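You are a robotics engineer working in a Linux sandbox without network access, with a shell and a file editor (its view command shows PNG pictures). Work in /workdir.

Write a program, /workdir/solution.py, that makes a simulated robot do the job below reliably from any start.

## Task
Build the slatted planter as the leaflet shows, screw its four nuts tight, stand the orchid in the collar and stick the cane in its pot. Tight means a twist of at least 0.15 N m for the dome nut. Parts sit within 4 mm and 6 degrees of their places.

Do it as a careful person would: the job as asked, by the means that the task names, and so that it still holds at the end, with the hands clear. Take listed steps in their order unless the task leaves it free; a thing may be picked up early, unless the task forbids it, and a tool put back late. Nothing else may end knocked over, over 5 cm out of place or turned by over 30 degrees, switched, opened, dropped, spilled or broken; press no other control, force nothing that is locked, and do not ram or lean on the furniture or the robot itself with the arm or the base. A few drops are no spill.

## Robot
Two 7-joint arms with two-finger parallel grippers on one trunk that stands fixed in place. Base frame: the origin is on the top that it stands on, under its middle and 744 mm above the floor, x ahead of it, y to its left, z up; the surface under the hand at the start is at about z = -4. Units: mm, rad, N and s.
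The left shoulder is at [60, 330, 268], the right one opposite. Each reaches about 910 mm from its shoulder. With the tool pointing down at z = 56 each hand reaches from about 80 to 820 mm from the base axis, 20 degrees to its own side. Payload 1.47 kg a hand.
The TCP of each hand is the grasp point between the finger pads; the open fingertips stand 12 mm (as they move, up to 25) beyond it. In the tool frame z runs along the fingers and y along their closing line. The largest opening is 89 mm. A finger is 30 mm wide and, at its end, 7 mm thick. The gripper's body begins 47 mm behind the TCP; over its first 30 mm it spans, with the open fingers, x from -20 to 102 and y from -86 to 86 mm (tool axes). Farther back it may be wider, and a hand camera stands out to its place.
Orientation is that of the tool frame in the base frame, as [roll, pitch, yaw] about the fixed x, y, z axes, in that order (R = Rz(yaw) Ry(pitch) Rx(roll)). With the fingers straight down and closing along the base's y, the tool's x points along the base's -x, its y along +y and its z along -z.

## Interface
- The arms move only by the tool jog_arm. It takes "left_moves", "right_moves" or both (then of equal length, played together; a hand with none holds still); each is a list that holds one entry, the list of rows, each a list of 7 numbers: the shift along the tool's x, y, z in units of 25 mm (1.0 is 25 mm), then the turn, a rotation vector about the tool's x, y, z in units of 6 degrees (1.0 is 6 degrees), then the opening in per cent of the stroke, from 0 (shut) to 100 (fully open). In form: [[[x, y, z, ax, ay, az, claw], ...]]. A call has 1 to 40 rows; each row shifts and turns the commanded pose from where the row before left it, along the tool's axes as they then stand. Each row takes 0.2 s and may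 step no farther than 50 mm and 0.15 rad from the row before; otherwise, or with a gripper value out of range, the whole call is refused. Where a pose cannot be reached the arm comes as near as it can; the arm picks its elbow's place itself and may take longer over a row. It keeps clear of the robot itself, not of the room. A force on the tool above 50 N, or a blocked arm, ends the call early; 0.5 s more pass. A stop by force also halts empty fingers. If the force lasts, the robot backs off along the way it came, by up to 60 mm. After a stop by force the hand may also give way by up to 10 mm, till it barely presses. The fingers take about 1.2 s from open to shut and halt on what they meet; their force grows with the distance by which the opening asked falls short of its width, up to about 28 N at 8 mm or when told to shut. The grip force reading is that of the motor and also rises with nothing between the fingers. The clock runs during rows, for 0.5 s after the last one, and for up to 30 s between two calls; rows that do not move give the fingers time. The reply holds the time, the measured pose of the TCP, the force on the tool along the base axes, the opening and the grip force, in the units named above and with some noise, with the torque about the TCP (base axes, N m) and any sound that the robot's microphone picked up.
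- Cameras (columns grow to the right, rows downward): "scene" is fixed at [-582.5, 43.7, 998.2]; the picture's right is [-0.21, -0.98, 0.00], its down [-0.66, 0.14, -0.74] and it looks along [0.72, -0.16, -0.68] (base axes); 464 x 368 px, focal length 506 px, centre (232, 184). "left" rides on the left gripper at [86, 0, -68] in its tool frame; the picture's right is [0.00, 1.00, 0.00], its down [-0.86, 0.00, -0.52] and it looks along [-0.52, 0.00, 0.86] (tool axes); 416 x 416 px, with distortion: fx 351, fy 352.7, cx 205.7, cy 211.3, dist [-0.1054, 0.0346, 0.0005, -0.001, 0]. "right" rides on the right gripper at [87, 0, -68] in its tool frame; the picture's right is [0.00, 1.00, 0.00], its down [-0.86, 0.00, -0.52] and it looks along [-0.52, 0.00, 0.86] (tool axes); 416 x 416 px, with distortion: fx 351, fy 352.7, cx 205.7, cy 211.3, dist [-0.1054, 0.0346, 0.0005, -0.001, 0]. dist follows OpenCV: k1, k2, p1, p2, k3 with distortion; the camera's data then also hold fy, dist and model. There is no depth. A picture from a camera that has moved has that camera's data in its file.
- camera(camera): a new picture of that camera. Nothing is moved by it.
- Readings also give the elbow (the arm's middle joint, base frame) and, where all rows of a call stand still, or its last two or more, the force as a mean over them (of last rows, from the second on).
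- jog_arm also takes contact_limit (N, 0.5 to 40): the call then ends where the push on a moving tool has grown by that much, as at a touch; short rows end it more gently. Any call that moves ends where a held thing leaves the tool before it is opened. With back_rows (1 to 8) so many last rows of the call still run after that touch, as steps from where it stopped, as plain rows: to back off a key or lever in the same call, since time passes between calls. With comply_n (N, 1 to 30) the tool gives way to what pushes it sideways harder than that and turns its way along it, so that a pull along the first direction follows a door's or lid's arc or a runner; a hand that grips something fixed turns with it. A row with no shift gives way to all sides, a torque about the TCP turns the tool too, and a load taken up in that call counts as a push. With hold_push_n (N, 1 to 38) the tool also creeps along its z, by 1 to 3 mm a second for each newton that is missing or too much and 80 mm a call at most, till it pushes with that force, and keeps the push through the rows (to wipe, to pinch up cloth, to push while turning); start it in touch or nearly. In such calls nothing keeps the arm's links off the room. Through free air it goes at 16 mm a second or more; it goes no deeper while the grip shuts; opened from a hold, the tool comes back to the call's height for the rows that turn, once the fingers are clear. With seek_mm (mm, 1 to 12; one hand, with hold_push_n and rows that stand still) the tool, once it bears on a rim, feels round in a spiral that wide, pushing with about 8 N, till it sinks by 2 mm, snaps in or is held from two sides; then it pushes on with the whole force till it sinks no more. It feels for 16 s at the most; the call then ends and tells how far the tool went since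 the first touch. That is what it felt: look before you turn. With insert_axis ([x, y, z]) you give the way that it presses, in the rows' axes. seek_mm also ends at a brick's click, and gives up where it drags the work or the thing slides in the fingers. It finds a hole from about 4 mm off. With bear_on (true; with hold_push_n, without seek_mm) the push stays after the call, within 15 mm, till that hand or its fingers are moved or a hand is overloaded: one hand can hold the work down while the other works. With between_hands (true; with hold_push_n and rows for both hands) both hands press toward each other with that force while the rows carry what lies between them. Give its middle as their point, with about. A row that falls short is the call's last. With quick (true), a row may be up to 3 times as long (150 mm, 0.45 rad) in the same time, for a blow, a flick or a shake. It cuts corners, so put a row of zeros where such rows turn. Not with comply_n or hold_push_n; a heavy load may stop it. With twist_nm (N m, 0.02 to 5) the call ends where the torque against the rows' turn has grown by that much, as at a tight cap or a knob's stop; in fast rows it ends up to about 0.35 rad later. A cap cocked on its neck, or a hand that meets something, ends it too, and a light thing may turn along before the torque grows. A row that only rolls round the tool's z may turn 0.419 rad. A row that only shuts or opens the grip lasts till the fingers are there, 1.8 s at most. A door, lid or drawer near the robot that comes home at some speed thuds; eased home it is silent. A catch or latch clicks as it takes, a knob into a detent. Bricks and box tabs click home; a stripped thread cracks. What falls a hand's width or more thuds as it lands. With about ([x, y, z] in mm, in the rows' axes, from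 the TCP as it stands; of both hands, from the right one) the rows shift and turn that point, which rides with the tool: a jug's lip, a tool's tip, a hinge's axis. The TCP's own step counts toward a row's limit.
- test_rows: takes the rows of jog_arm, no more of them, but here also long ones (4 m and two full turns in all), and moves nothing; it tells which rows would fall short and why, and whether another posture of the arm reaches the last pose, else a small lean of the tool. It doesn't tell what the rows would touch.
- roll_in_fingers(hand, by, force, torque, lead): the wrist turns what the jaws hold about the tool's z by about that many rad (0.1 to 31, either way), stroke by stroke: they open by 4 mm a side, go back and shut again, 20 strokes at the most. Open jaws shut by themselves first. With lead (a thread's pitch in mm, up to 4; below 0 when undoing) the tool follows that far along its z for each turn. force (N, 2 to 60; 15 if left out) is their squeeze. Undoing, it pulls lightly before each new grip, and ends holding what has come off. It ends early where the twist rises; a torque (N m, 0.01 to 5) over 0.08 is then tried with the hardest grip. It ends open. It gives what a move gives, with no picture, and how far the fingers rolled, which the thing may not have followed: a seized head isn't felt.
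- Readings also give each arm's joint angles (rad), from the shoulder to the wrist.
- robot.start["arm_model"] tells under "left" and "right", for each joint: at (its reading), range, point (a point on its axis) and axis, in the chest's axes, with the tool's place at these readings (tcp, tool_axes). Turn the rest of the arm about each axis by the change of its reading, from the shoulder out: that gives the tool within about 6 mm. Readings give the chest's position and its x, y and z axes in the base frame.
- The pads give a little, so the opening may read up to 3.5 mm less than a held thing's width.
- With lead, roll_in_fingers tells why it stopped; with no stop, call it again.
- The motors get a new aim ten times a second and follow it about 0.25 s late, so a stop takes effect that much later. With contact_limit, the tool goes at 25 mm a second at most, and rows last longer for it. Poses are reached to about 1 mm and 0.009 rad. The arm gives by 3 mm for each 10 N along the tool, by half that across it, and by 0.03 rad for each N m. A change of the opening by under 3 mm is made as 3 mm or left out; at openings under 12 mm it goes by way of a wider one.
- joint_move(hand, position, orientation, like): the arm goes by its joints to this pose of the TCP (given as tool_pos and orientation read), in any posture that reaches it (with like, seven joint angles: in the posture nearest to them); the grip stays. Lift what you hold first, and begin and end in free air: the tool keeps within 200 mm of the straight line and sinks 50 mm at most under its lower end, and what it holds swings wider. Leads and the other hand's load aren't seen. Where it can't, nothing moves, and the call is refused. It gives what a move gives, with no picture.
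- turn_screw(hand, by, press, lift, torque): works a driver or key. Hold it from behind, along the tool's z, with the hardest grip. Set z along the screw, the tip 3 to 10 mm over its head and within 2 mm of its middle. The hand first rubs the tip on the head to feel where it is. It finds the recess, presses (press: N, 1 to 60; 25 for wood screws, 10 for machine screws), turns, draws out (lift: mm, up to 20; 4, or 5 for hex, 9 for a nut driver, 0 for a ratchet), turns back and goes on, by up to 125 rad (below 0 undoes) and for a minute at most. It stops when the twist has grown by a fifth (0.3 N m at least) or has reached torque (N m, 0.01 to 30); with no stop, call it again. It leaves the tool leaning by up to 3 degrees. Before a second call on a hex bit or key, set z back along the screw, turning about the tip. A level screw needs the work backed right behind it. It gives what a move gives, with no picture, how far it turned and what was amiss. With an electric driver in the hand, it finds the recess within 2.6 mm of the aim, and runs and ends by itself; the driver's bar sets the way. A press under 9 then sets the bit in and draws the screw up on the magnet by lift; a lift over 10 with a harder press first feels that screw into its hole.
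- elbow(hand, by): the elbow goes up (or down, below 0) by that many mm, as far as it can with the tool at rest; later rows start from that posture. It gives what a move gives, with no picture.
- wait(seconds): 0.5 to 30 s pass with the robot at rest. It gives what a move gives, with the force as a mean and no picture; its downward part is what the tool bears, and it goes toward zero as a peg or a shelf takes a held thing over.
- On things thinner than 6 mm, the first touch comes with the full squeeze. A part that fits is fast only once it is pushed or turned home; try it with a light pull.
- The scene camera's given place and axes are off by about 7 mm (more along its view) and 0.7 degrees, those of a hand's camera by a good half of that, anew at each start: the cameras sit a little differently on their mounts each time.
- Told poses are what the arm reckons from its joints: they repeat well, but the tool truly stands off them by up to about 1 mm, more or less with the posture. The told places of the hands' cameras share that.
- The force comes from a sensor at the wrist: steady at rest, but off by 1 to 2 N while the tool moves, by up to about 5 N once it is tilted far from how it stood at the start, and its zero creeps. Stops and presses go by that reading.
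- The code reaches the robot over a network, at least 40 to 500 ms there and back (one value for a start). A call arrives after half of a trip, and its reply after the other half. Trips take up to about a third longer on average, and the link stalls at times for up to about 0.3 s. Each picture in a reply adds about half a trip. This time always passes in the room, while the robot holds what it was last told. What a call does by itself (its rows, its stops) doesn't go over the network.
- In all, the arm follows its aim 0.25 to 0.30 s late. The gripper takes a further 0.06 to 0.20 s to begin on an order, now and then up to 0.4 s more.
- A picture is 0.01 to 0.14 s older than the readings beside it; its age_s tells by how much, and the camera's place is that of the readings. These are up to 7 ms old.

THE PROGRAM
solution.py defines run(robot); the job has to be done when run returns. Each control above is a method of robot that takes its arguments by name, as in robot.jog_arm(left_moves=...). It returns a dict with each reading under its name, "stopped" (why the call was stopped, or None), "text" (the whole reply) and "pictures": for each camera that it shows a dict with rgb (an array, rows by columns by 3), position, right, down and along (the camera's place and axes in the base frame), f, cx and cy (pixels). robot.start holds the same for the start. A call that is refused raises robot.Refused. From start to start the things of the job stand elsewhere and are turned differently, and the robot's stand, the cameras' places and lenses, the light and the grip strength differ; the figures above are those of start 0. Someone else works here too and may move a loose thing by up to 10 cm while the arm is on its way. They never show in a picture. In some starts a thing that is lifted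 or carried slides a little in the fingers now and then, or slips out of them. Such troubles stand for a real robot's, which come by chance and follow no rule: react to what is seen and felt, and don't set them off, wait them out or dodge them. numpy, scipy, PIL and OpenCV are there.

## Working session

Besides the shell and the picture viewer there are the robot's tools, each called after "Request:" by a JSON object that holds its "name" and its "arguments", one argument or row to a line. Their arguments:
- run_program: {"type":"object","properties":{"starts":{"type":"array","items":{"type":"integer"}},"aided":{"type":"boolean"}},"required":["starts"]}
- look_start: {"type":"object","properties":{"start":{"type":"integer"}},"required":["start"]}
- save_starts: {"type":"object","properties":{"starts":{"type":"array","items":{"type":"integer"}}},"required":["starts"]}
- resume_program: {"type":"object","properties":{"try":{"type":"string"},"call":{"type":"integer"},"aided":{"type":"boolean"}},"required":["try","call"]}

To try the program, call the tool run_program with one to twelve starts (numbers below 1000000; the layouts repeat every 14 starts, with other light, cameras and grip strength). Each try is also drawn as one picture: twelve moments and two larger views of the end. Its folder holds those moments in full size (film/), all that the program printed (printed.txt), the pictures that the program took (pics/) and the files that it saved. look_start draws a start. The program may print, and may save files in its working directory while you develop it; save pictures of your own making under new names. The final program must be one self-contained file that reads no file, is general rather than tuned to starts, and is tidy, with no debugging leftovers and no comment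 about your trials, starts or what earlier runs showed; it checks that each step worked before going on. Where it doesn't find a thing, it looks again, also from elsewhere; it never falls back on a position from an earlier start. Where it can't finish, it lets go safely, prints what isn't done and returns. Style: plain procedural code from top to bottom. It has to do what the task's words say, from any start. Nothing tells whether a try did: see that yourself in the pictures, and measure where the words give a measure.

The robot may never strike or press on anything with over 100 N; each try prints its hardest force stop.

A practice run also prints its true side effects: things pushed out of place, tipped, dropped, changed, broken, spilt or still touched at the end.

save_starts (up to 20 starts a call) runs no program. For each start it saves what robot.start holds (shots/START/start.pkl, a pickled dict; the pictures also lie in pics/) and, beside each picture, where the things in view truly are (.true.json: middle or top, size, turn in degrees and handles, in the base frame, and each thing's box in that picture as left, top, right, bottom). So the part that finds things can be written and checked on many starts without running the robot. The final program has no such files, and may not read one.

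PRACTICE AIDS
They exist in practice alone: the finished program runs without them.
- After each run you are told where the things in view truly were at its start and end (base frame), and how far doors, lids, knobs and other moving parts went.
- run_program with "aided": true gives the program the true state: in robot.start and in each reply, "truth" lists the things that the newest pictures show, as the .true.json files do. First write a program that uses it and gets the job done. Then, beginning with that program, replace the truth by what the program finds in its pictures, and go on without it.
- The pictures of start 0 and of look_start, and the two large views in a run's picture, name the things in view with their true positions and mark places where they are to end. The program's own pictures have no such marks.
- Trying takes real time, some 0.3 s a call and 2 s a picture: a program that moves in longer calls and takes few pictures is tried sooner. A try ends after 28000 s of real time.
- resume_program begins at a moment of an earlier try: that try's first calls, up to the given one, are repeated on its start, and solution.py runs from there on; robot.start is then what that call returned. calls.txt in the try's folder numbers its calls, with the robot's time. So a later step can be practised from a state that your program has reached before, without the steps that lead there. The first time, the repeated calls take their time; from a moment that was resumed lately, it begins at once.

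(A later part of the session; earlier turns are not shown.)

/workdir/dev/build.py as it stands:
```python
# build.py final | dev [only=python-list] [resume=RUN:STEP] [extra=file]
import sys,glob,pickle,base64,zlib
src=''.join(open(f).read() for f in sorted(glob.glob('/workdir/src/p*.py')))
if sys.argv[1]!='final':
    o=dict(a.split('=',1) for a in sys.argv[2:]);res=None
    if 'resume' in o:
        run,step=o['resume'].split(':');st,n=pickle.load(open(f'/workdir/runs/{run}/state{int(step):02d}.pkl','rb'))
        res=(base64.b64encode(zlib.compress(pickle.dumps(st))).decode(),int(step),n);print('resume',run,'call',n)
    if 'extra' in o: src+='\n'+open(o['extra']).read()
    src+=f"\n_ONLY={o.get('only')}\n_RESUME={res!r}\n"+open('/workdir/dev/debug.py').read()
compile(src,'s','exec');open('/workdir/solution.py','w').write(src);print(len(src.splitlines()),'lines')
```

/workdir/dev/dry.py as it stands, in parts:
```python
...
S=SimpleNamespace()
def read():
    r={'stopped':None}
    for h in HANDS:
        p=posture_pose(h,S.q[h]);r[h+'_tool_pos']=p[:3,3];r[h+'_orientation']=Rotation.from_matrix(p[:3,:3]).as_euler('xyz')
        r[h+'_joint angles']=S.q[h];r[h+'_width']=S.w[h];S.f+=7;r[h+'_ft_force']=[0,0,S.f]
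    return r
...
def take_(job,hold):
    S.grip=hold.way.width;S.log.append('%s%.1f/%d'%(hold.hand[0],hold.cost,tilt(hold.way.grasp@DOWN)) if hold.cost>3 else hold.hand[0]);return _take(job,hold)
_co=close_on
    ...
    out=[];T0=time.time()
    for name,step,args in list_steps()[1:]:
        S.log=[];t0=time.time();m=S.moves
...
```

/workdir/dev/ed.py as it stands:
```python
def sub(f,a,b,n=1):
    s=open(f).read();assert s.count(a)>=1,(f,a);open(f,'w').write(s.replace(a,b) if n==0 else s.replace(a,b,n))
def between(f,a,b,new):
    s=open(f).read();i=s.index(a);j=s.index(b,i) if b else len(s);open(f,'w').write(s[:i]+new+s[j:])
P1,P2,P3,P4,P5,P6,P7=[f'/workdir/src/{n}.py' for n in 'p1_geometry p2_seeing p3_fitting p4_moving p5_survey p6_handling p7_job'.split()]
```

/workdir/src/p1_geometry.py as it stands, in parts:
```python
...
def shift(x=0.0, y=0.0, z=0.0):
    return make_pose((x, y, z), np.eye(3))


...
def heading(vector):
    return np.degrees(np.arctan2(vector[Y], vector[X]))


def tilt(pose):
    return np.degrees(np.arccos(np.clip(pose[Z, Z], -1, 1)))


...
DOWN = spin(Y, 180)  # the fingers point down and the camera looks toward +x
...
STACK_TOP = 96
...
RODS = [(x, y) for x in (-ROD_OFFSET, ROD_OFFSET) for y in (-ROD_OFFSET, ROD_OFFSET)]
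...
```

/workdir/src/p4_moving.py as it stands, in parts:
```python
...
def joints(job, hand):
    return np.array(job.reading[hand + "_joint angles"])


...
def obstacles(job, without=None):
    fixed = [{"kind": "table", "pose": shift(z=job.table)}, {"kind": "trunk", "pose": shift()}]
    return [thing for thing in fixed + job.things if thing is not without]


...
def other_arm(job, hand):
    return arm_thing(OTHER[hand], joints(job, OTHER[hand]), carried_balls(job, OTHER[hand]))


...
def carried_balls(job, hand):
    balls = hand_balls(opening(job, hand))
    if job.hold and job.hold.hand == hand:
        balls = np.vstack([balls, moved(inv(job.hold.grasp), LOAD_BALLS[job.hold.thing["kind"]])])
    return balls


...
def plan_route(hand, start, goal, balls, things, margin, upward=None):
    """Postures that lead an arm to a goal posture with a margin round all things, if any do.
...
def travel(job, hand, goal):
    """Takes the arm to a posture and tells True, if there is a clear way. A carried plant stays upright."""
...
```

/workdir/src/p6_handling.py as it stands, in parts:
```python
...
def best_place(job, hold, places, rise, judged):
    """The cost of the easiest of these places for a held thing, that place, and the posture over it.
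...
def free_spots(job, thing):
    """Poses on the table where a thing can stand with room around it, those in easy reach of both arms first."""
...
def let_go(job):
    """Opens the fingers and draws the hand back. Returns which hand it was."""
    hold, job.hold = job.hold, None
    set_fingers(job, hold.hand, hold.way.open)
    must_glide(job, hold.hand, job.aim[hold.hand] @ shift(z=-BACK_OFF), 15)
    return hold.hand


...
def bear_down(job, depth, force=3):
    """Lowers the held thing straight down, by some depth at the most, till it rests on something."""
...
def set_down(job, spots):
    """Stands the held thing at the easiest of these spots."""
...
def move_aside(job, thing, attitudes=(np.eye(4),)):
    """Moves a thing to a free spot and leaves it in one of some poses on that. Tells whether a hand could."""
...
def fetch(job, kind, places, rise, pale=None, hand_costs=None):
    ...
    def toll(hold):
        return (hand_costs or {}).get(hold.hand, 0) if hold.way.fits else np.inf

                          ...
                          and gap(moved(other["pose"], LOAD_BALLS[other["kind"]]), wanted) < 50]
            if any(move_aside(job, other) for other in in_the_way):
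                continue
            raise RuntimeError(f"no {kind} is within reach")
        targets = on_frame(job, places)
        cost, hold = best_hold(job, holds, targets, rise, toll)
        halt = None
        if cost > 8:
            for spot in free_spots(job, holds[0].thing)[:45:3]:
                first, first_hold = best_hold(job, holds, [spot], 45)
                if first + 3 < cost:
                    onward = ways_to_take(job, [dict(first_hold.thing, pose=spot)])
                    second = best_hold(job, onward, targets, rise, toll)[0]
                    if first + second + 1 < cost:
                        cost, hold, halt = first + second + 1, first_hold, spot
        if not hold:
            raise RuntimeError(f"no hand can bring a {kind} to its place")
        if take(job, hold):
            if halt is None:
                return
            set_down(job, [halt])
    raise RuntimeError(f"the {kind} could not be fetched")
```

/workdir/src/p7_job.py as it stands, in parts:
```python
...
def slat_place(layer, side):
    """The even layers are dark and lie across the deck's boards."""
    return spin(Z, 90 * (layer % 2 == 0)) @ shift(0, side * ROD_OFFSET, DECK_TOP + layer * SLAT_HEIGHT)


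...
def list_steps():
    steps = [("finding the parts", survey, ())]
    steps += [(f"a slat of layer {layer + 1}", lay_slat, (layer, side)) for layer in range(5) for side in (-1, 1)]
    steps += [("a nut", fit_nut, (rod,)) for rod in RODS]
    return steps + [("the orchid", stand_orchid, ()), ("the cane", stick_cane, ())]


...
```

```bash
cat /tmp/bash_jobs.1000/de04eac3e23c/stdout
```

```text
6 | r>t285 p0.4 | r>t105 p0.4 | l>t300 p0.7 | DRAW>DRAW>l>l>t300 p0.7 | r | r total 79s
6:1 | r>t285 p0.4 | r>t240 p0.5 | l>t300 p0.7 | DRAW>r4.0/0>t75 p1.5 | r | r total 43s
6:2 | DRAW>DRAW>r>t300 p3.7 | l>t300 p0.8 | DRAW>r>t165 p0.4 | l>r>t300 p0.4 | r | r total 75s
6:4 | r>t285 p0.4 | r>t105 p0.4 | l>t300 p0.8 | DRAW>r4.8/0>t300 p5.0 | r | r total 53s
6:5 | l>t300 p0.9 | l>t285 p0.5 | r>t300 p0.5 | r4.6/0>t300 p0.4 | r | r total 42s
6:6 | l>t300 p0.7 | r>t300 p0.9 | DRAW>r>t30 p0.9 | DRAW>r5.3/0>t195 p0.8 | r3.8/19 | r total 61s
6:7 | DRAW>l>t285 p2.5 | r>t300 p0.4 | l>t300 p0.7 | DRAW>l3.8/57>r>t165 p1.1 | r | r total 57s
2:1 | DRAW>r>t285 p3.4 | r>t300 p0.7 | l>t285 p1.0 | l>t300 p1.1 | r | r total 71s
2:2 | l>t300 p1.0 | l>t300 p0.5 | r>t195 p0.6 | r>r>t285 p0.6 | r | r total 66s
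2:3 | l>t300 p1.1 | r>t285 p1.5 | l>t300 p1.0 | r>t300 p0.7 | r | r total 66s
2:4 | r>t300 p0.7 | r>t195 p0.9 | r>t300 p1.3 | DRAW>l3.3/0>t300 p2.2 | r | r total 97s
2:5 | l>t300 p1.0 | r>t285 p1.5 | r>t300 p0.7 | r>r>t150 p0.6 | r | r total 96s
1:1 | r>t300 p0.6 | r>t300 p0.7 | r>r>t285 p1.6 | l4.4/0>t285 p0.9 | r | r total 74s
1:2 | r>t285 p1.0 | l>t285 p0.6 | r3.1/39>r>t300 p1.1 | r3.4/39>l>t300 p2.2 | r | r total 109s
1:3 | r>t285 p0.9 | r>t285 p0.6 | l3.5/0>t285 p0.6 | l4.8/0>t285 p1.0 | r | r total 75s
4:1 | r>t300 p0.7 | l>t300 p0.7 | r>t285 p0.5 | l4.5/0>t285 p0.7 | l4.0/59 | l total 48s
4:2 | l>t300 p0.5 | l>t300 p0.5 | r>t300 p0.6 | r3.2/39>r>t300 p0.5 | l3.1/40 | l total 51s
4:3 | r>t300 p0.5 | r>t285 p0.6 | l3.7/0>t300 p0.6 | r>t285 p1.5 | r | l total 63s
0:1 | r>t300 p0.5 | l>t300 p0.7 | l>t300 p1.3 | l4.1/0>t300 p1.0 | r4.0/64>r | r total 61s
0:2 | l>t285 p0.7 | r>t300 p0.5 | l4.2/0>t300 p1.2 | r4.3/0>t300 p1.0 | r3.8/64>l | r total 56s
5:1 | l>t300 p1.0 | r>t119 p0.6 | l>t285 p1.9 | r3.6/0>t300 p0.8 | r | r total 58s
8:1 | r>t300 p0.5 | r>t300 p0.5 | l>t300 p1.4 | l>t300 p2.5 | r | r total 68s
13:1 | l>t300 p0.6 | l>t300 p0.4 | r>t300 p0.5 | l>r>t300 p0.8 | l | l total 53s
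13:2 | l>t300 p0.4 | r>t300 p0.9 | l>t300 p0.9 | l>t285 p1.3 | r4.2/40 | l total 45s
13:3 | l>t300 p0.5 | l>t285 p0.5 | r>t300 p0.5 | l>r>t300 p0.5 | r | r total 57s
13:4 | l>t285 p5.2 | l>t300 p4.7 | l>t300 p0.5 | l>t300 p0.5 | r3.7/64>l | l total 87s
13:5 | l>t285 p1.2 | r>t300 p0.6 | l>t285 p0.5 | l>t300 p0.7 | r | l total 38s
10:1 | r>t300 p0.5 | l>t300 p0.8 | r>t285 p1.4 | l>t300 p0.9 | r | r total 45s
10:2 | l>t300 p0.6 | l>t300 p0.7 | l>t285 p1.4 | r>t285 p0.6 | r | r total 49s
10:3 | r>t285 p0.5 | r>t300 p0.6 | l>t285 p1.2 | l>t300 p0.6 | r | r total 61s
7:1 | r>t285 p0.5 | l>t300 p0.9 | r>t300 p0.9 | l3.0/39>l>t300 p1.9 | r | r total 53s
7:2 | r>t300 p2.5 | r>t240 p0.4 | l>t285 p1.2 | r>t210 p1.2 | r | r total 41s
7:3 | l>t285 p0.7 | l>t300 p0.6 | r>t300 p0.7 | r>t300 p0.5 | r | r total 43s
12:1 | r>t300 p1.1 | r>t285 p0.7 | l>t285 p0.6 | l>t285 p0.6 | r | r total 51s
12:2 | l>t300 p1.2 | DRAW>r>t300 p4.1 | r>t285 p0.7 | r>t300 p0.7 | r | r total 85s
12:3 | r>t285 p0.9 | l>t285 p0.6 | r>t300 p1.2 | DRAW>l>t285 p2.9 | r | r total 119s
11:1 | l>t300 p0.6 | l>t300 p0.6 | r>t285 p0.5 | r>t300 p0.5 FAIL the orchid: there is no room to set the orchid down ['r3.6/64'] total 59s
11:2 | l>t300 p1.1 | r>t285 p0.4 | l>t300 p0.6 | r>t285 p1.3 FAIL the orchid: there is no room to set the orchid down ['r6.0/84'] total 57s
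3:1 | l>t300 p0.5 | r>t285 p0.7 | l>t300 p0.9 | l>t300 p0.9 | r | r total 57s
3:2 | l>t300 p0.6 | l>r>t285 p0.6 | l>t285 p1.0 | l3.6/39>r>t285 p1.4 | r | r total 85s
9:1 | l>t285 p0.7 | l>t300 p1.1 | l>r>t285 p0.5 | r3.0/39>r>t300 p0.5 | r | r total 83s
9:2 | l>t300 p0.9 | l>t300 p1.1 | l3.4/0>t300 p2.5 | r3.7/57>r>t300 p0.5 | r | r total 70s
5:2 | r>t300 p0.7 | l>t300 p1.3 | r>t285 p0.7 | l>l>t285 p1.3 | r | r total 77s
8:2 | l>t300 p1.2 | r>t300 p0.5 | l>t285 p2.0 | l>r>t300 p0.8 | r | r total 74s
```

```bash
cd /workdir/dev && cat > t85.py <<'E'
import sys
exec(open('dry.py').read())
tb=S.tb
while tb.tb_next: tb=tb.tb_next
v=tb.tb_frame.f_locals;print(v['cost'],v['spot'][:3,3],heading(v['spot'][:3,0]),v['over'],joints(job,'right'),[(t['kind'],t['pose'][:2,3].round(),round(heading(t['pose'][:3,0]))) for t in job.things+[job.hold.thing]])
hold=job.hold;up=hold.grasp[Z,:3];around=[*obstacles(job),other_arm(job,hold.hand)]
for spot in free_spots(job,hold.thing)[:60:3]:
    c,s,over=best_place(job,hold,[shift(z=4)@spot],41,{})
    if c<np.inf: print(spot[:2,3],round(heading(spot[:3,0])),round(c,2),over,len(plan_route(hold.hand,joints(job,hold.hand),over,carried_balls(job,hold.hand),around,12,up)))
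E
(OMP_NUM_THREADS=1 python3 t85.py 11:1 > /tmp/a.txt 2>&1 & OMP_NUM_THREADS=1 python3 t85.py 11:2 > /tmp/b.txt 2>&1; wait); cat /tmp/a.txt /tmp/b.txt | cut -c1-420
```

```text
11:1 l l l r r r r r l l | l>t300 p0.6 | l>t300 p0.6 | r>t285 p0.5 | r>t300 p0.5 FAIL the orchid: there is no room to set the orchid down ['r3.6/64'] total 58s
0.6481251462664884 [360.   0.   0.] -135.0 [ 1.26  0.86 -0.1   1.43 -0.55  1.82  2.61] [-1.07  0.91  0.22  1.39  0.89  1.43 -2.29] [('wall', array([ 783., -296.]), -6), ('leaflet', array([ 538., -269.]), -3), ('frame', array([ 362., -199.]), -96), ('cane', array([ 392., -472.]), 0), ('holder', array([ 392., -472.]), -69), ('orchid', array([ 571., -636.]), -4)]
[360.   0.] -135 0.65 [ 1.26  0.86 -0.1   1.43 -0.55  1.82  2.61] 0
[320.  40.] 90 0.79 [ 0.39  0.62  0.12  1.88  0.83  1.48 -2.56] 2
[400.   0.] -90 0.61 [ 1.32  0.47 -0.08  2.13 -1.15  1.27  2.57] 0
[400.  40.] -90 0.95 [ 1.48  0.57 -0.23  1.98 -1.05  1.25  2.49] 0
[280.   0.] -90 3.16 [ 0.91  0.53  0.66  2.17 -1.13  1.65  2.79] 0
[280.   0.] 135 0.37 [ 0.53  0.84  0.23  1.47  0.31  1.87 -2.7 ] 3
11:2 l>l l l r r r r r4.3/44 l l | l>t300 p1.1 | r>t285 p0.4 | l>t300 p0.6 | r>t285 p1.3 FAIL the orchid: there is no room to set the orchid down ['r6.0/84'] total 61s
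2.950357371736148 [360.   0.   0.] -45.000000000000014 [ 1.21  0.63  0.25  2.12 -1.34  1.73  2.79] [-1.07  1.04  0.3   1.4   1.01  1.62 -2.39] [('wall', array([ 783., -296.]), -6), ('leaflet', array([ 538., -269.]), -3), ('frame', array([ 365., -196.]), 166), ('cane', array([ 475., -502.]), 0), ('holder', array([ 475., -502.]), 62), ('orchid', array([ 585., -551.]), 43)]
[360.   0.] -45 2.95 [ 1.21  0.63  0.25  2.12 -1.34  1.73  2.79] 0
[400.   0.] -45 1.89 [ 1.31  0.63  0.04  2.1  -1.35  1.6   2.74] 0
[400.  40.] -45 1.84 [ 1.4   0.71 -0.03  1.95 -1.31  1.58  2.67] 0
```

```bash
cd /workdir/dev && python3 - <<'E'
s=open('dry.py').read()
s=s.replace("    for name,step,args in list_steps()[1:]:","""    job.things=[t for t in things if t['kind'] not in('slat','nut')]
    job.built+=[('slat',slat_place(l,sd)) for l in range(5) for sd in(-1,1)]+[('nut',shift(*r,STACK_TOP)) for r in RODS]
    for name,step,args in list_steps()[15:]:""")
s=s.replace("if hold.cost>3 else hold.hand[0]","if 1 else 0")
open('dry2.py','w').write(s)
E
A=""; B=""; for l in 0 1 2 3 4 5 6; do A="$A $l $l:1 $l:2 $l:3 $l:4 $l:5 $l:6"; done; for l in 7 8 9 10 11 12 13; do B="$B $l $l:1 $l:2 $l:3 $l:4 $l:5 $l:6"; done; echo "$A" > A.txt; echo "$B" > B.txt
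(OMP_NUM_THREADS=1 timeout 570 python3 dry2.py $A > /tmp/a0.txt 2>&1 & OMP_NUM_THREADS=1 timeout 570 python3 dry2.py $B > /tmp/b0.txt 2>&1; wait); cat /tmp/a0.txt /tmp/b0.txt | wc -l; cat /tmp/a0.txt /tmp/b0.txt | grep -E 'FAIL|Error|/[5-9][0-9]' | cut -c1-150
```

```text
98
0 | r4.5/64>r1.8/19 | r0.9/19 total 5s
0:1 | r4.0/64>r1.6/19 | r1.0/19 total 3s
0:2 | r3.8/64>l1.9/19 | r0.0/0 total 31s
0:4 | r4.7/59 | r0.9/19 total 1s
0:6 | r3.9/59 | r0.9/19 total 1s
4 | l4.3/64>l1.7/19 | l1.7/36 total 4s
4:1 | l4.0/59 | l1.7/36 total 1s
4:5 | l4.0/64>r1.8/19 | l2.1/36 total 4s
4:6 FAIL the orchid: there is no room to set the orchid down ['l4.9/64'] total 4s
7:4 | r3.6/59 | r0.1/0 total 1s
11:1 FAIL the orchid: there is no room to set the orchid down ['r3.6/64'] total 4s
11:2 FAIL the orchid: there is no room to set the orchid down ['r6.0/84'] total 4s
13:4 | r3.7/64>l2.0/19 | l0.1/0 total 57s
```

```bash
cd /workdir && python3 - <<'E'
exec(open('/workdir/dev/ed.py').read())
between(P6,'def best_hold(','def free_spots(','''def overturns(hold, goal):
    """Tells whether the wrist would roll a plant that is held from the side upside down on its way to a posture."""
    return hold.thing["kind"] == "orchid" and tilt(hold.grasp @ DOWN) > 50 and abs(goal - hold.back)[6] > 4


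def best_hold(job, holds, places, rise, toll=lambda hold: 0):
    """The cost and the hold that is best for both taking up and setting down at one of these places."""
    best, judged = (np.inf, None), {}
    for hold in holds:
        taking = hold.cost + toll(hold)
        if taking < best[0]:
            placing, _, over = best_place(job, hold, places, rise, judged)
            if taking + placing < best[0] and not overturns(hold, over):
                best = taking + placing, hold
    return best


''')
between(P6,'def set_down(','def move_aside(','''def set_down(job, spots):
    """Stands the held thing at the easiest of these spots to which there is a clear way."""
    hold = job.hold
    options = [best_place(job, hold, [shift(z=4) @ spot], 41, {}) for spot in spots]
    for cost, spot, over in sorted(options, key=lambda option: option[0])[:25]:
        if cost < np.inf and travel(job, hold.hand, over):
            bear_down(job, 48)
            hold.thing["pose"] = shift(z=-4) @ spot
            job.things.append(hold.thing)
            let_go(job)
            return
    raise RuntimeError(f"there is no room to set the {hold.thing['kind']} down")


''')
E
cd dev; (OMP_NUM_THREADS=1 timeout 570 python3 dry2.py $(cat A.txt) > /tmp/a1.txt 2>&1 & OMP_NUM_THREADS=1 timeout 570 python3 dry2.py $(cat B.txt) > /tmp/b1.txt 2>&1; wait); cat /tmp/a1.txt /tmp/b1.txt | wc -l; diff <(cat /tmp/a0.txt /tmp/b0.txt | sed 's/total.*//') <(cat /tmp/a1.txt /tmp/b1.txt| sed 's/total.*//') | grep '^[<>]'; grep -h FAIL /tmp/a1.txt /tmp/b1.txt
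```

```text
98
< 4:1 | l4.0/59 | l1.7/36 
> 4:1 | l3.8/64>r1.9/19 | l1.9/36 
< 4:6 FAIL the orchid: there is no room to set the orchid down ['l4.9/64'] 
> 4:6 | l4.9/64>l1.6/19>r2.0/19 | l1.3/19 
< 11:1 FAIL the orchid: there is no room to set the orchid down ['r3.6/64'] 
< 11:2 FAIL the orchid: there is no room to set the orchid down ['r6.0/84'] 
> 11:1 | r3.7/64>r1.7/19 | r0.0/0 
> 11:2 FAIL the orchid: no hand can bring a orchid to its place [] 
11:2 FAIL the orchid: no hand can bring a orchid to its place [] total 1s
```

```bash
cd /workdir && python3 - <<'E'
exec(open('/workdir/dev/ed.py').read())
sub(P6,'''            for spot in free_spots(job, holds[0].thing)[:45:3]:
                first, first_hold''','''            spots = free_spots(job, holds[0].thing)
            for count, spot in enumerate(spots[:45:3] + spots[45::23]):
                if count >= 15 and hold:
                    break
                first, first_hold''')
sub(P6,'no hand can bring a {kind} to','no hand can bring the {kind} to')
E
cd dev; (OMP_NUM_THREADS=1 timeout 570 python3 dry2.py 11:2 11:7 11:8 11:9 11:10 11:11 4:7 4:8 4:9 4:10 4:11 > /tmp/a1.txt 2>&1 & OMP_NUM_THREADS=1 timeout 570 python3 dry2.py 0:7 0:8 0:9 0:10 13:7 13:8 13:9 10:7 10:8 10:9 6:7 6:8 6:9 7:7 7:8 > /tmp/b1.txt 2>&1; wait); cat /tmp/a1.txt /tmp/b1.txt | cut -c1-140
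```

```text
11:2 | r6.6/84>l3.2/19 | r0.2/0 total 5s
11:7 | r1.9/19 | r0.0/0 total 2s
11:8 | r1.7/19 | r0.0/0 total 2s
11:9 FAIL the orchid: the orchid cannot be brought to its place ['r3.6/59'] total 3s
11:10 | r1.8/19 | r0.0/0 total 1s
11:11 | r3.6/64>r1.7/19 | r0.0/0 total 7s
4:7 | l2.4/19 | l1.0/19 total 1s
4:8 | l3.4/59 | l1.7/36 total 1s
4:9 | l4.0/64>l1.8/19 FAIL the cane: no cane is within reach [] total 3s
4:10 | l3.1/40 | l1.8/36 total 1s
4:11 | l3.1/40 | l1.7/36 total 1s
0:7 | r1.7/19 | r0.2/0 total 1s
0:8 | r4.1/64>r1.7/19 | r0.0/0 total 4s
0:9 | r3.3/59 | r0.9/19 total 1s
0:10 | r4.9/59 | r0.0/0 total 1s
13:7 | l1.8/19 | l0.1/0 total 2s
13:8 | l2.0/19 | l0.1/0 total 2s
13:9 | r3.7/64>l1.8/19 | l0.0/0 total 6s
10:7 | r1.9/19 | r0.0/0 total 2s
10:8 | r1.6/19 | r0.0/0 total 1s
10:9 | r1.6/19 | r0.1/0 total 1s
6:7 | r1.8/19 | r0.2/0 total 2s
6:8 | r2.6/19 | r0.1/0 total 1s
6:9 | r2.6/19 | r0.1/0 total 2s
7:7 | r1.7/19 | r0.9/19 total 2s
7:8 | r1.8/19 | r0.9/19 total 2s
```

```bash
cd /workdir && python3 dev/build.py final && awk 'length>120' solution.py; python3 dev/build.py dev
```

```text
1949 lines
2021 lines
```

Request:
{"name": "run_program", "arguments": {
  "starts": [76,77,78,79,80,81,83,84,86,88,89,132],
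  "aided": true
}}

```text
start 76: the program ran to its end; ended at 1750 s after 917 calls; force stops 0; side effects: none; picture: runs/030_start76/film.png
truly, at the start (base frame, mm): planter frame middle [259.0, -313.0, 44.0], turned -94.0 degrees; dark slat middle [577.0, -39.0, -2.0], turned -144.0 degrees; dark slat middle [136.0, -98.0, -2.0], turned -64.0 degrees; pale slat middle [383.0, -394.0, -2.0], turned -110.0 degrees; pale slat middle [264.0, -479.0, -2.0], turned -8.0 degrees; dark slat middle [462.0, 82.0, -2.0], turned 167.0 degrees; pale slat middle [-3.0, -608.0, -2.0], turned -84.0 degrees; pale slat middle [59.0, -480.0, -2.0], turned 19.0 degrees; dark slat middle [273.0, -189.0, -2.0], turned -22.0 degrees; dark slat middle [321.0, 192.0, -2.0], turned -39.0 degrees; potted orchid middle [307.0, -631.0, 94.0], turned -5.0 degrees; orchid cane middle [183.0, -640.0, 60.0], turned -103.0 degrees; dome nut middle [427.0, -207.0, 0.0], turned 20.0 degrees; dome nut middle [384.0, -58.0, 0.0], turned -42.0 degrees; dome nut middle [447.0, -100.0, 0.0], turned 18.0 degrees; leaflet middle [567.0, -351.0, 124.0], turned -101.0 degrees
truly, at the end (base frame, mm): planter frame middle [280.0, -249.0, 44.0], turned -96.0 degrees; dark slat middle [274.0, -305.0, 24.0], turned 174.0 degrees; dark slat middle [286.0, -193.0, 80.0], turned -6.0 degrees; pale slat middle [224.0, -242.0, 38.0], turned 84.0 degrees; pale slat middle [336.0, -255.0, 38.0], turned 84.0 degrees; dark slat middle [286.0, -193.0, 52.0], turned 174.0 degrees; dark slat middle [274.0, -304.0, 52.0], turned 174.0 degrees; pale slat middle [336.0, -255.0, 66.0], turned 84.0 degrees; pale slat middle [224.0, -243.0, 66.0], turned -96.0 degrees; dark slat middle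 [274.0, -304.0, 80.0], turned 174.0 degrees; dark slat middle [286.0, -193.0, 24.0], turned -6.0 degrees; potted orchid middle [280.0, -258.0, 120.0], turned 84.0 degrees; orchid cane middle [280.0, -249.0, 146.0], turned 40.0 degrees; dome nut middle [230.0, -187.0, 96.0], turned 145.0 degrees; dome nut middle [218.0, -298.0, 96.0], turned -61.0 degrees; dome nut middle [341.0, -199.0, 96.0], turned 10.0 degrees

start 77: the program ran to its end; ended at 1281 s after 638 calls; force stops 0; side effects: none; picture: runs/030_start77/film.png
truly, at the start (base frame, mm): planter frame middle [332.0, -203.0, 50.0], turned 0.0 degrees; dark slat middle [205.0, -6.0, 4.0], turned -27.0 degrees; dark slat middle [291.0, 50.0, 4.0], turned -2.0 degrees; pale slat middle [192.0, -142.0, 4.0], turned 83.0 degrees; pale slat middle [243.0, -302.0, 4.0], turned -6.0 degrees; dark slat middle [314.0, 325.0, 4.0], turned 174.0 degrees; dark slat middle [426.0, -86.0, 4.0], turned -23.0 degrees; pale slat middle [222.0, -340.0, 4.0], turned -5.0 degrees; pale slat middle [218.0, -428.0, 4.0], turned -24.0 degrees; dark slat middle [519.0, 168.0, 4.0], turned -34.0 degrees; dark slat middle [204.0, 285.0, 4.0], turned 159.0 degrees; potted orchid middle [446.0, -465.0, 100.0], turned 55.0 degrees; orchid cane middle [189.0, -514.0, 66.0], turned -114.0 degrees; dome nut middle [276.0, 129.0, 6.0], turned 44.0 degrees; dome nut middle [464.0, 258.0, 6.0], turned -163.0 degrees; dome nut middle [611.0, 85.0, 6.0], turned 83.0 degrees
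truly, at the end (base frame, mm): planter frame middle [334.0, -198.0, 50.0], turned -1.0 degrees; dark slat middle [278.0, -198.0, 58.0], turned -91.0 degrees; dark slat middle [390.0, -199.0, 30.0], turned -91.0 degrees; pale slat middle [334.0, -255.0, 44.0], turned 179.0 degrees; pale slat middle [335.0, -143.0, 44.0], turned -1.0 degrees; dark slat middle [390.0, -199.0, 58.0], turned -91.0 degrees; dark slat middle [278.0, -198.0, 86.0], turned 89.0 degrees; pale slat middle [334.0, -254.0, 72.0], turned -1.0 degrees; pale slat middle [335.0, -142.0, 72.0], turned -1.0 degrees; dark slat middle [278.0, -198.0, 30.0], turned -91.0 degrees; dark slat middle [391.0, -198.0, 86.0], turned -91.0 degrees; potted orchid middle [326.0, -198.0, 126.0], turned 0.0 degrees; orchid cane middle [334.0, -197.0, 152.0], turned -54.0 degrees; dome nut middle [279.0, -141.0, 102.0], turned -31.0 degrees; dome nut middle [391.0, -143.0, 102.0], turned 107.0 degrees; dome nut middle [278.0, -253.0, 102.0], turned 104.0 degrees

start 78: the program ran to its end; ended at 1470 s after 633 calls; force stops 0; side effects: none; picture: runs/030_start78/film.png
truly, at the start (base frame, mm): planter frame middle [467.0, -45.0, 44.0], turned 158.0 degrees; dark slat middle [190.0, 140.0, -2.0], turned -35.0 degrees; dark slat middle [372.0, 144.0, -2.0], turned -103.0 degrees; pale slat middle [247.0, -138.0, -2.0], turned -178.0 degrees; pale slat middle [475.0, -253.0, -2.0], turned 36.0 degrees; dark slat middle [236.0, -22.0, -2.0], turned -76.0 degrees; dark slat middle [256.0, 383.0, -2.0], turned 112.0 degrees; pale slat middle [343.0, -514.0, -2.0], turned 13.0 degrees; pale slat middle [207.0, -320.0, -2.0], turned -55.0 degrees; dark slat middle [557.0, 282.0,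 -2.0], turned 95.0 degrees; dark slat middle [449.0, 368.0, -2.0], turned -178.0 degrees; potted orchid middle [526.0, -403.0, 94.0], turned -166.0 degrees; orchid cane middle [324.0, -397.0, 60.0], turned -84.0 degrees; dome nut middle [309.0, 38.0, 0.0], turned 85.0 degrees; dome nut middle [325.0, -51.0, 0.0], turned 53.0 degrees; dome nut middle [337.0, 422.0, 0.0], turned -101.0 degrees
truly, at the end (base frame, mm): planter frame middle [471.0, -46.0, 44.0], turned 157.0 degrees; dark slat middle [420.0, -24.0, 52.0], turned -112.0 degrees; dark slat middle [419.0, -24.0, 24.0], turned -113.0 degrees; pale slat middle [493.0, 6.0, 66.0], turned 158.0 degrees; pale slat middle [492.0, 6.0, 38.0], turned -23.0 degrees; dark slat middle [523.0, -67.0, 24.0], turned -113.0 degrees; dark slat middle [522.0, -68.0, 80.0], turned 68.0 degrees; pale slat middle [449.0, -98.0, 38.0], turned -22.0 degrees; pale slat middle [450.0, -97.0, 66.0], turned -23.0 degrees; dark slat middle [419.0, -24.0, 80.0], turned 67.0 degrees; dark slat middle [523.0, -67.0, 52.0], turned 67.0 degrees; potted orchid middle [463.0, -43.0, 120.0], turned -23.0 degrees; orchid cane middle [472.0, -47.0, 146.0], turned -69.0 degrees; dome nut middle [501.0, -119.0, 96.0], turned 85.0 degrees; dome nut middle [441.0, 28.0, 96.0], turned -8.0 degrees; dome nut middle [398.0, -76.0, 96.0], turned 113.0 degrees

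start 79: the program ran to its end; ended at 1352 s after 679 calls; force stops 0; side effects: none; picture: runs/030_start79/film.png
truly, at the start (base frame, mm): planter frame middle [415.0, -93.0, 49.0], turned 177.0 degrees; dark slat middle [192.0, -51.0, 4.0], turned 128.0 degrees; dark slat middle [293.0, 99.0, 4.0], turned 4.0 degrees; pale slat middle [205.0, -183.0, 4.0], turned 11.0 degrees; pale slat middle [571.0, -332.0, 4.0], turned -27.0 degrees; dark slat middle [282.0, 51.0, 4.0], turned -180.0 degrees; dark slat middle [375.0, 188.0, 4.0], turned 14.0 degrees; pale slat middle [285.0, -353.0, 4.0], turned 24.0 degrees; pale slat middle [299.0, -252.0, 4.0], turned -167.0 degrees; dark slat middle [199.0, 165.0, 4.0], turned 22.0 degrees; dark slat middle [240.0, 271.0, 4.0], turned -25.0 degrees; potted orchid middle [504.0, -479.0, 100.0], turned -125.0 degrees; orchid cane middle [259.0, -454.0, 66.0], turned -93.0 degrees; dome nut middle [397.0, 63.0, 6.0], turned 86.0 degrees; dome nut middle [123.0, 256.0, 6.0], turned 0.0 degrees; dome nut middle [275.0, 361.0, 6.0], turned -15.0 degrees
truly, at the end (base frame, mm): planter frame middle [418.0, -96.0, 49.0], turned 177.0 degrees; dark slat middle [473.0, -99.0, 29.0], turned 87.0 degrees; dark slat middle [474.0, -99.0, 57.0], turned 87.0 degrees; pale slat middle [421.0, -41.0, 71.0], turned -3.0 degrees; pale slat middle [415.0, -152.0, 43.0], turned 177.0 degrees; dark slat middle [362.0, -93.0, 85.0], turned 87.0 degrees; dark slat middle [363.0, -93.0, 29.0], turned 87.0 degrees; pale slat middle [421.0, -41.0, 43.0], turned 177.0 degrees; pale slat middle [415.0, -153.0, 71.0], turned -3.0 degrees; dark slat middle [362.0, -94.0, 57.0], turned 87.0 degrees; dark slat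 middle [474.0, -100.0, 85.0], turned 87.0 degrees; potted orchid middle [409.0, -96.0, 126.0], turned -3.0 degrees; orchid cane middle [421.0, -98.0, 152.0], turned -68.0 degrees; dome nut middle [477.0, -43.0, 101.0], turned 101.0 degrees; dome nut middle [359.0, -149.0, 101.0], turned -18.0 degrees; dome nut middle [365.0, -37.0, 101.0], turned 150.0 degrees

start 80: the program ran to its end; ended at 1362 s after 682 calls; force stops 0; side effects: none; picture: runs/030_start80/film.png
truly, at the start (base frame, mm): planter frame middle [328.0, -191.0, 49.0], turned 176.0 degrees; dark slat middle [346.0, -52.0, 4.0], turned -5.0 degrees; dark slat middle [485.0, -183.0, 4.0], turned 90.0 degrees; pale slat middle [310.0, -301.0, 4.0], turned -3.0 degrees; pale slat middle [350.0, -369.0, 4.0], turned 177.0 degrees; dark slat middle [383.0, 85.0, 4.0], turned -13.0 degrees; dark slat middle [479.0, 244.0, 4.0], turned -83.0 degrees; pale slat middle [313.0, -625.0, 4.0], turned 3.0 degrees; pale slat middle [180.0, -371.0, 4.0], turned 64.0 degrees; dark slat middle [213.0, 99.0, 4.0], turned -133.0 degrees; dark slat middle [279.0, 265.0, 4.0], turned -171.0 degrees; potted orchid middle [471.0, -550.0, 100.0], turned -88.0 degrees; orchid cane middle [336.0, -519.0, 66.0], turned -98.0 degrees; dome nut middle [452.0, -297.0, 6.0], turned -87.0 degrees; dome nut middle [485.0, -73.0, 6.0], turned 164.0 degrees; dome nut middle [589.0, 61.0, 6.0], turned -122.0 degrees
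truly, at the end (base frame, mm): planter frame middle [330.0, -193.0, 49.0], turned 175.0 degrees; dark slat middle [386.0, -198.0, 58.0], turned -95.0 degrees; dark slat middle [275.0, -189.0, 58.0], turned 85.0 degrees; pale slat middle [335.0, -137.0, 44.0], turned 176.0 degrees; pale slat middle [335.0, -137.0, 72.0], turned 176.0 degrees; dark slat middle [274.0, -189.0, 30.0], turned -95.0 degrees; dark slat middle [386.0, -198.0, 30.0], turned -95.0 degrees; pale slat middle [326.0, -248.0, 44.0], turned -5.0 degrees; pale slat middle [326.0, -249.0, 72.0], turned -5.0 degrees; dark slat middle [275.0, -189.0, 86.0], turned 85.0 degrees; dark slat middle [386.0, -198.0, 86.0], turned 85.0 degrees; potted orchid middle [321.0, -192.0, 126.0], turned -4.0 degrees; orchid cane middle [332.0, -194.0, 152.0], turned -79.0 degrees; dome nut middle [381.0, -253.0, 102.0], turned -11.0 degrees; dome nut middle [390.0, -141.0, 102.0], turned 117.0 degrees; dome nut middle [270.0, -244.0, 102.0], turned -111.0 degrees

start 81: the program ran to its end; ended at 1415 s after 705 calls; force stops 0; side effects: none; picture: runs/030_start81/film.png
truly, at the start (base frame, mm): planter frame middle [378.0, -192.0, 50.0], turned -98.0 degrees; dark slat middle [229.0, -169.0, 5.0], turned 91.0 degrees; dark slat middle [328.0, 15.0, 5.0], turned 2.0 degrees; pale slat middle [317.0, -320.0, 5.0], turned 6.0 degrees; pale slat middle [344.0, -615.0, 5.0], turned 23.0 degrees; dark slat middle [363.0, -62.0, 5.0], turned -23.0 degrees; dark slat middle [315.0, 87.0, 5.0], turned -7.0 degrees; pale slat middle [313.0, -389.0, 5.0], turned -1.0 degrees; pale slat middle [184.0, -428.0, 5.0], turned -2.0 degrees; dark slat middle [310.0, 134.0, 5.0], turned 0.0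 degrees; dark slat middle [148.0, 96.0, 5.0], turned -140.0 degrees; potted orchid middle [571.0, -575.0, 101.0], turned 167.0 degrees; orchid cane middle [414.0, -521.0, 67.0], turned -100.0 degrees; dome nut middle [486.0, 43.0, 7.0], turned -162.0 degrees; dome nut middle [491.0, -283.0, 7.0], turned 140.0 degrees; dome nut middle [511.0, -18.0, 7.0], turned -177.0 degrees
truly, at the end (base frame, mm): planter frame middle [380.0, -193.0, 50.0], turned -98.0 degrees; dark slat middle [372.0, -249.0, 30.0], turned 172.0 degrees; dark slat middle [388.0, -138.0, 30.0], turned 172.0 degrees; pale slat middle [436.0, -202.0, 72.0], turned -98.0 degrees; pale slat middle [435.0, -201.0, 44.0], turned 82.0 degrees; dark slat middle [372.0, -249.0, 86.0], turned -8.0 degrees; dark slat middle [373.0, -249.0, 58.0], turned 172.0 degrees; pale slat middle [324.0, -185.0, 44.0], turned 82.0 degrees; pale slat middle [325.0, -186.0, 72.0], turned 82.0 degrees; dark slat middle [388.0, -138.0, 86.0], turned -8.0 degrees; dark slat middle [388.0, -137.0, 58.0], turned 172.0 degrees; potted orchid middle [379.0, -202.0, 127.0], turned 83.0 degrees; orchid cane middle [381.0, -192.0, 153.0], turned 11.0 degrees; dome nut middle [427.0, -256.0, 102.0], turned 125.0 degrees; dome nut middle [332.0, -130.0, 102.0], turned 156.0 degrees; dome nut middle [317.0, -241.0, 102.0], turned 141.0 degrees

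start 83: the program ran to its end; ended at 1384 s after 673 calls; force stops 0; side effects: none; picture: runs/030_start83/film.png
truly, at the start (base frame, mm): planter frame middle [351.0, 247.0, 49.0], turned -92.0 degrees; dark slat middle [329.0, 369.0, 3.0], turned -6.0 degrees; dark slat middle [327.0, 421.0, 3.0], turned -4.0 degrees; pale slat middle [438.0, 45.0, 3.0], turned 22.0 degrees; pale slat middle [172.0, 229.0, 3.0], turned -81.0 degrees; dark slat middle [423.0, 657.0, 3.0], turned -65.0 degrees; dark slat middle [369.0, 526.0, 3.0], turned 4.0 degrees; pale slat middle [136.0, 67.0, 3.0], turned 13.0 degrees; pale slat middle [334.0, -39.0, 3.0], turned -3.0 degrees; dark slat middle [353.0, 481.0, 3.0], turned -4.0 degrees; dark slat middle [248.0, 620.0, 3.0], turned -100.0 degrees; potted orchid middle [553.0, -62.0, 99.0], turned 11.0 degrees; orchid cane middle [387.0, -127.0, 65.0], turned -84.0 degrees; dome nut middle [470.0, 220.0, 5.0], turned -91.0 degrees; dome nut middle [529.0, 523.0, 5.0], turned 35.0 degrees; dome nut middle [483.0, 280.0, 5.0], turned -128.0 degrees
truly, at the end (base frame, mm): planter frame middle [355.0, 249.0, 49.0], turned -91.0 degrees; dark slat middle [357.0, 305.0, 57.0], turned -1.0 degrees; dark slat middle [354.0, 193.0, 57.0], turned 179.0 degrees; pale slat middle [411.0, 248.0, 43.0], turned -91.0 degrees; pale slat middle [300.0, 250.0, 71.0], turned -91.0 degrees; dark slat middle [356.0, 306.0, 29.0], turned 179.0 degrees; dark slat middle [356.0, 305.0, 85.0], turned 179.0 degrees; pale slat middle [412.0, 248.0, 71.0], turned -92.0 degrees; pale slat middle [299.0, 251.0, 43.0], turned 89.0 degrees; dark slat middle [355.0, 193.0, 85.0], turned -1.0 degrees; dark slat middle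 [355.0, 193.0, 29.0], turned 179.0 degrees; potted orchid middle [356.0, 258.0, 125.0], turned -91.0 degrees; orchid cane middle [354.0, 247.0, 151.0], turned -82.0 degrees; dome nut middle [410.0, 192.0, 101.0], turned -107.0 degrees; dome nut middle [298.0, 194.0, 101.0], turned 121.0 degrees; dome nut middle [301.0, 306.0, 101.0], turned 15.0 degrees

start 84: the program ran to its end; ended at 1417 s after 495 calls; force stops 0; side effects: none; picture: runs/030_start84/film.png
truly, at the start (base frame, mm): planter frame middle [375.0, -108.0, 43.0], turned -96.0 degrees; dark slat middle [153.0, -172.0, -3.0], turned -81.0 degrees; dark slat middle [364.0, 27.0, -3.0], turned 9.0 degrees; pale slat middle [316.0, -222.0, -3.0], turned 1.0 degrees; pale slat middle [339.0, -269.0, -3.0], turned 4.0 degrees; dark slat middle [486.0, 112.0, -3.0], turned -88.0 degrees; dark slat middle [408.0, 322.0, -3.0], turned -171.0 degrees; pale slat middle [206.0, -370.0, -3.0], turned 3.0 degrees; pale slat middle [211.0, -457.0, -3.0], turned -9.0 degrees; dark slat middle [280.0, 111.0, -3.0], turned -15.0 degrees; dark slat middle [174.0, 237.0, -3.0], turned -7.0 degrees; potted orchid middle [480.0, -438.0, 93.0], turned -51.0 degrees; orchid cane middle [360.0, -503.0, 59.0], turned -98.0 degrees; dome nut middle [124.0, 41.0, -1.0], turned 111.0 degrees; dome nut middle [357.0, 384.0, -1.0], turned -127.0 degrees; dome nut middle [443.0, 154.0, -1.0], turned -108.0 degrees
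truly, at the end (base frame, mm): planter frame middle [376.0, -108.0, 43.0], turned -96.0 degrees; dark slat middle [153.0, -172.0, -3.0], turned -81.0 degrees; dark slat middle [371.0, -164.0, 23.0], turned -6.0 degrees; pale slat middle [321.0, -103.0, 37.0], turned 84.0 degrees; pale slat middle [433.0, -114.0, 37.0], turned -96.0 degrees; dark slat middle [382.0, -52.0, 23.0], turned 174.0 degrees; dark slat middle [383.0, -53.0, 51.0], turned 174.0 degrees; pale slat middle [432.0, -114.0, 65.0], turned 84.0 degrees; pale slat middle [211.0, -457.0, -3.0], turned -9.0 degrees; dark slat middle [371.0, -164.0, 51.0], turned -6.0 degrees; dark slat middle [174.0, 237.0, -3.0], turned -7.0 degrees; potted orchid middle [480.0, -438.0, 93.0], turned -51.0 degrees; orchid cane middle [360.0, -503.0, 59.0], turned -98.0 degrees; dome nut middle [124.0, 41.0, -1.0], turned 111.0 degrees; dome nut middle [357.0, 384.0, -1.0], turned -127.0 degrees; dome nut middle [443.0, 154.0, -1.0], turned -108.0 degrees

start 86: the program ran to its end; ended at 1437 s after 618 calls; force stops 0; side effects: none; picture: runs/030_start86/film.png
truly, at the start (base frame, mm): planter frame middle [242.0, -114.0, 44.0], turned 106.0 degrees; dark slat middle [248.0, 11.0, -1.0], turned -174.0 degrees; dark slat middle [328.0, 54.0, -1.0], turned 1.0 degrees; pale slat middle [314.0, -291.0, -1.0], turned 32.0 degrees; pale slat middle [428.0, -63.0, -1.0], turned 104.0 degrees; dark slat middle [323.0, 113.0, -1.0], turned -178.0 degrees; dark slat middle [326.0, 165.0, -1.0], turned 0.0 degrees; pale slat middle [338.0, -386.0, -1.0], turned -178.0 degrees; pale slat middle [561.0, -436.0, -1.0], turned -10.0 degrees; dark slat middle [253.0, 221.0, -1.0], turned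 18.0 degrees; dark slat middle [528.0, 168.0, -1.0], turned 176.0 degrees; potted orchid middle [467.0, -325.0, 95.0], turned -90.0 degrees; orchid cane middle [345.0, -537.0, 61.0], turned -111.0 degrees; dome nut middle [366.0, 11.0, 1.0], turned -110.0 degrees; dome nut middle [547.0, 121.0, 1.0], turned 101.0 degrees; dome nut middle [370.0, -132.0, 1.0], turned -40.0 degrees
truly, at the end (base frame, mm): planter frame middle [241.0, -116.0, 44.0], turned 105.0 degrees; dark slat middle [256.0, -170.0, 80.0], turned -165.0 degrees; dark slat middle [226.0, -62.0, 80.0], turned -165.0 degrees; pale slat middle [186.0, -131.0, 39.0], turned 105.0 degrees; pale slat middle [294.0, -101.0, 39.0], turned 105.0 degrees; dark slat middle [255.0, -171.0, 53.0], turned -165.0 degrees; dark slat middle [226.0, -62.0, 53.0], turned 15.0 degrees; pale slat middle [187.0, -131.0, 66.0], turned 105.0 degrees; pale slat middle [295.0, -101.0, 66.0], turned 106.0 degrees; dark slat middle [255.0, -170.0, 25.0], turned 15.0 degrees; dark slat middle [226.0, -62.0, 25.0], turned -165.0 degrees; potted orchid middle [243.0, -125.0, 121.0], turned 105.0 degrees; orchid cane middle [240.0, -114.0, 147.0], turned 26.0 degrees; dome nut middle [201.0, -185.0, 96.0], turned -164.0 degrees; dome nut middle [309.0, -155.0, 96.0], turned 106.0 degrees; dome nut middle [280.0, -47.0, 96.0], turned 149.0 degrees

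start 88: the program ran to its end; ended at 1412 s after 712 calls; force stops 0; side effects: none; picture: runs/030_start88/film.png
truly, at the start (base frame, mm): planter frame middle [544.0, -59.0, 44.0], turned 115.0 degrees; dark slat middle [335.0, -119.0, -2.0], turned 162.0 degrees; dark slat middle [481.0, 124.0, -2.0], turned 136.0 degrees; pale slat middle [739.0, 230.0, -2.0], turned 102.0 degrees; pale slat middle [670.0, -7.0, -2.0], turned 100.0 degrees; dark slat middle [250.0, 87.0, -2.0], turned 98.0 degrees; dark slat middle [218.0, 245.0, -2.0], turned -118.0 degrees; pale slat middle [634.0, 171.0, -2.0], turned -79.0 degrees; pale slat middle [813.0, -10.0, -2.0], turned -105.0 degrees; dark slat middle [111.0, -90.0, -2.0], turned 110.0 degrees; dark slat middle [189.0, -9.0, -2.0], turned 88.0 degrees; potted orchid middle [844.0, 320.0, 94.0], turned 41.0 degrees; orchid cane middle [874.0, 201.0, 60.0], turned 27.0 degrees; dome nut middle [190.0, 139.0, 0.0], turned 0.0 degrees; dome nut middle [528.0, 241.0, 0.0], turned 164.0 degrees; dome nut middle [373.0, 136.0, 0.0], turned 54.0 degrees
truly, at the end (base frame, mm): planter frame middle [548.0, -58.0, 44.0], turned 116.0 degrees; dark slat middle [523.0, -8.0, 24.0], turned -153.0 degrees; dark slat middle [573.0, -107.0, 24.0], turned 26.0 degrees; pale slat middle [599.0, -33.0, 66.0], turned -64.0 degrees; pale slat middle [598.0, -32.0, 38.0], turned 116.0 degrees; dark slat middle [573.0, -108.0, 52.0], turned -154.0 degrees; dark slat middle [523.0, -8.0, 80.0], turned -154.0 degrees; pale slat middle [498.0, -83.0, 38.0], turned -64.0 degrees; pale slat middle [498.0, -83.0, 66.0], turned -64.0 degrees; dark slat middle [573.0, -108.0, 80.0], turned -153.0 degrees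; dark slat middle [524.0, -7.0, 52.0], turned -154.0 degrees; potted orchid middle [552.0, -66.0, 120.0], turned 117.0 degrees; orchid cane middle [547.0, -56.0, 146.0], turned -68.0 degrees; dome nut middle [522.0, -133.0, 96.0], turned -73.0 degrees; dome nut middle [573.0, 17.0, 96.0], turned 180.0 degrees; dome nut middle [623.0, -83.0, 96.0], turned 15.0 degrees

start 89: the program ran to its end; ended at 1558 s after 641 calls; force stops 0; side effects: none; picture: runs/030_start89/film.png
truly, at the start (base frame, mm): planter frame middle [427.0, -111.0, 48.0], turned 91.0 degrees; dark slat middle [406.0, 241.0, 2.0], turned -91.0 degrees; dark slat middle [563.0, -101.0, 2.0], turned -84.0 degrees; pale slat middle [298.0, -317.0, 2.0], turned 136.0 degrees; pale slat middle [674.0, -448.0, 2.0], turned -8.0 degrees; dark slat middle [261.0, 346.0, 2.0], turned -162.0 degrees; dark slat middle [527.0, 261.0, 2.0], turned -106.0 degrees; pale slat middle [168.0, -459.0, 2.0], turned -112.0 degrees; pale slat middle [395.0, -402.0, 2.0], turned 0.0 degrees; dark slat middle [342.0, 75.0, 2.0], turned 116.0 degrees; dark slat middle [175.0, 195.0, 2.0], turned -114.0 degrees; potted orchid middle [468.0, -286.0, 98.0], turned 102.0 degrees; orchid cane middle [432.0, -537.0, 64.0], turned -57.0 degrees; dome nut middle [259.0, -208.0, 4.0], turned 37.0 degrees; dome nut middle [231.0, -160.0, 4.0], turned -42.0 degrees; dome nut middle [462.0, 131.0, 4.0], turned -14.0 degrees
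truly, at the end (base frame, mm): planter frame middle [427.0, -108.0, 48.0], turned 90.0 degrees; dark slat middle [427.0, -53.0, 28.0], turned -180.0 degrees; dark slat middle [428.0, -164.0, 84.0], turned -180.0 degrees; pale slat middle [484.0, -108.0, 70.0], turned -90.0 degrees; pale slat middle [483.0, -107.0, 42.0], turned 90.0 degrees; dark slat middle [428.0, -52.0, 84.0], turned -180.0 degrees; dark slat middle [428.0, -52.0, 56.0], turned 180.0 degrees; pale slat middle [371.0, -109.0, 70.0], turned 90.0 degrees; pale slat middle [372.0, -108.0, 42.0], turned 90.0 degrees; dark slat middle [427.0, -164.0, 28.0], turned 0.0 degrees; dark slat middle [427.0, -164.0, 56.0], turned 180.0 degrees; potted orchid middle [427.0, -116.0, 124.0], turned 91.0 degrees; orchid cane middle [428.0, -107.0, 150.0], turned 65.0 degrees; dome nut middle [371.0, -52.0, 100.0], turned 90.0 degrees; dome nut middle [483.0, -52.0, 100.0], turned 19.0 degrees; dome nut middle [371.0, -164.0, 100.0], turned -74.0 degrees

start 132: the program ran to its end; ended at 2025 s after 895 calls; force stops 0; side effects: none; picture: runs/030_start132/film.png
truly, at the start (base frame, mm): planter frame middle [259.0, -313.0, 45.0], turned -94.0 degrees; dark slat middle [577.0, -39.0, -1.0], turned -144.0 degrees; dark slat middle [136.0, -98.0, -1.0], turned -64.0 degrees; pale slat middle [383.0, -394.0, -1.0], turned -110.0 degrees; pale slat middle [264.0, -479.0, -1.0], turned -8.0 degrees; dark slat middle [462.0, 82.0, -1.0], turned 167.0 degrees; dark slat middle [208.0, 25.0, -1.0], turned -55.0 degrees; pale slat middle [-3.0, -608.0, -1.0], turned -84.0 degrees; pale slat middle [59.0, -480.0, -1.0], turned 19.0 degrees; dark slat middle [273.0, -189.0, -1.0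], turned -22.0 degrees; dark slat middle [321.0, 192.0, -1.0], turned -39.0 degrees; potted orchid middle [307.0, -631.0, 95.0], turned -5.0 degrees; orchid cane middle [183.0, -640.0, 61.0], turned -103.0 degrees; dome nut middle [116.0, -191.0, 1.0], turned 94.0 degrees; dome nut middle [427.0, -207.0, 1.0], turned 20.0 degrees; dome nut middle [384.0, -58.0, 1.0], turned -42.0 degrees
truly, at the end (base frame, mm): planter frame middle [275.0, -250.0, 45.0], turned -94.0 degrees; dark slat middle [271.0, -305.0, 25.0], turned 176.0 degrees; dark slat middle [279.0, -194.0, 81.0], turned -4.0 degrees; pale slat middle [220.0, -246.0, 39.0], turned -94.0 degrees; pale slat middle [331.0, -254.0, 39.0], turned 86.0 degrees; dark slat middle [279.0, -195.0, 25.0], turned 176.0 degrees; dark slat middle [271.0, -305.0, 53.0], turned 176.0 degrees; pale slat middle [331.0, -254.0, 67.0], turned -94.0 degrees; pale slat middle [220.0, -247.0, 67.0], turned -94.0 degrees; dark slat middle [272.0, -307.0, 81.0], turned 176.0 degrees; dark slat middle [280.0, -194.0, 53.0], turned -4.0 degrees; potted orchid middle [275.0, -259.0, 121.0], turned 84.0 degrees; orchid cane middle [274.0, -250.0, 147.0], turned 40.0 degrees; dome nut middle [223.0, -190.0, 97.0], turned 145.0 degrees; dome nut middle [215.0, -302.0, 97.0], turned -36.0 degrees; dome nut middle [335.0, -198.0, 97.0], turned 15.0 degrees
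```

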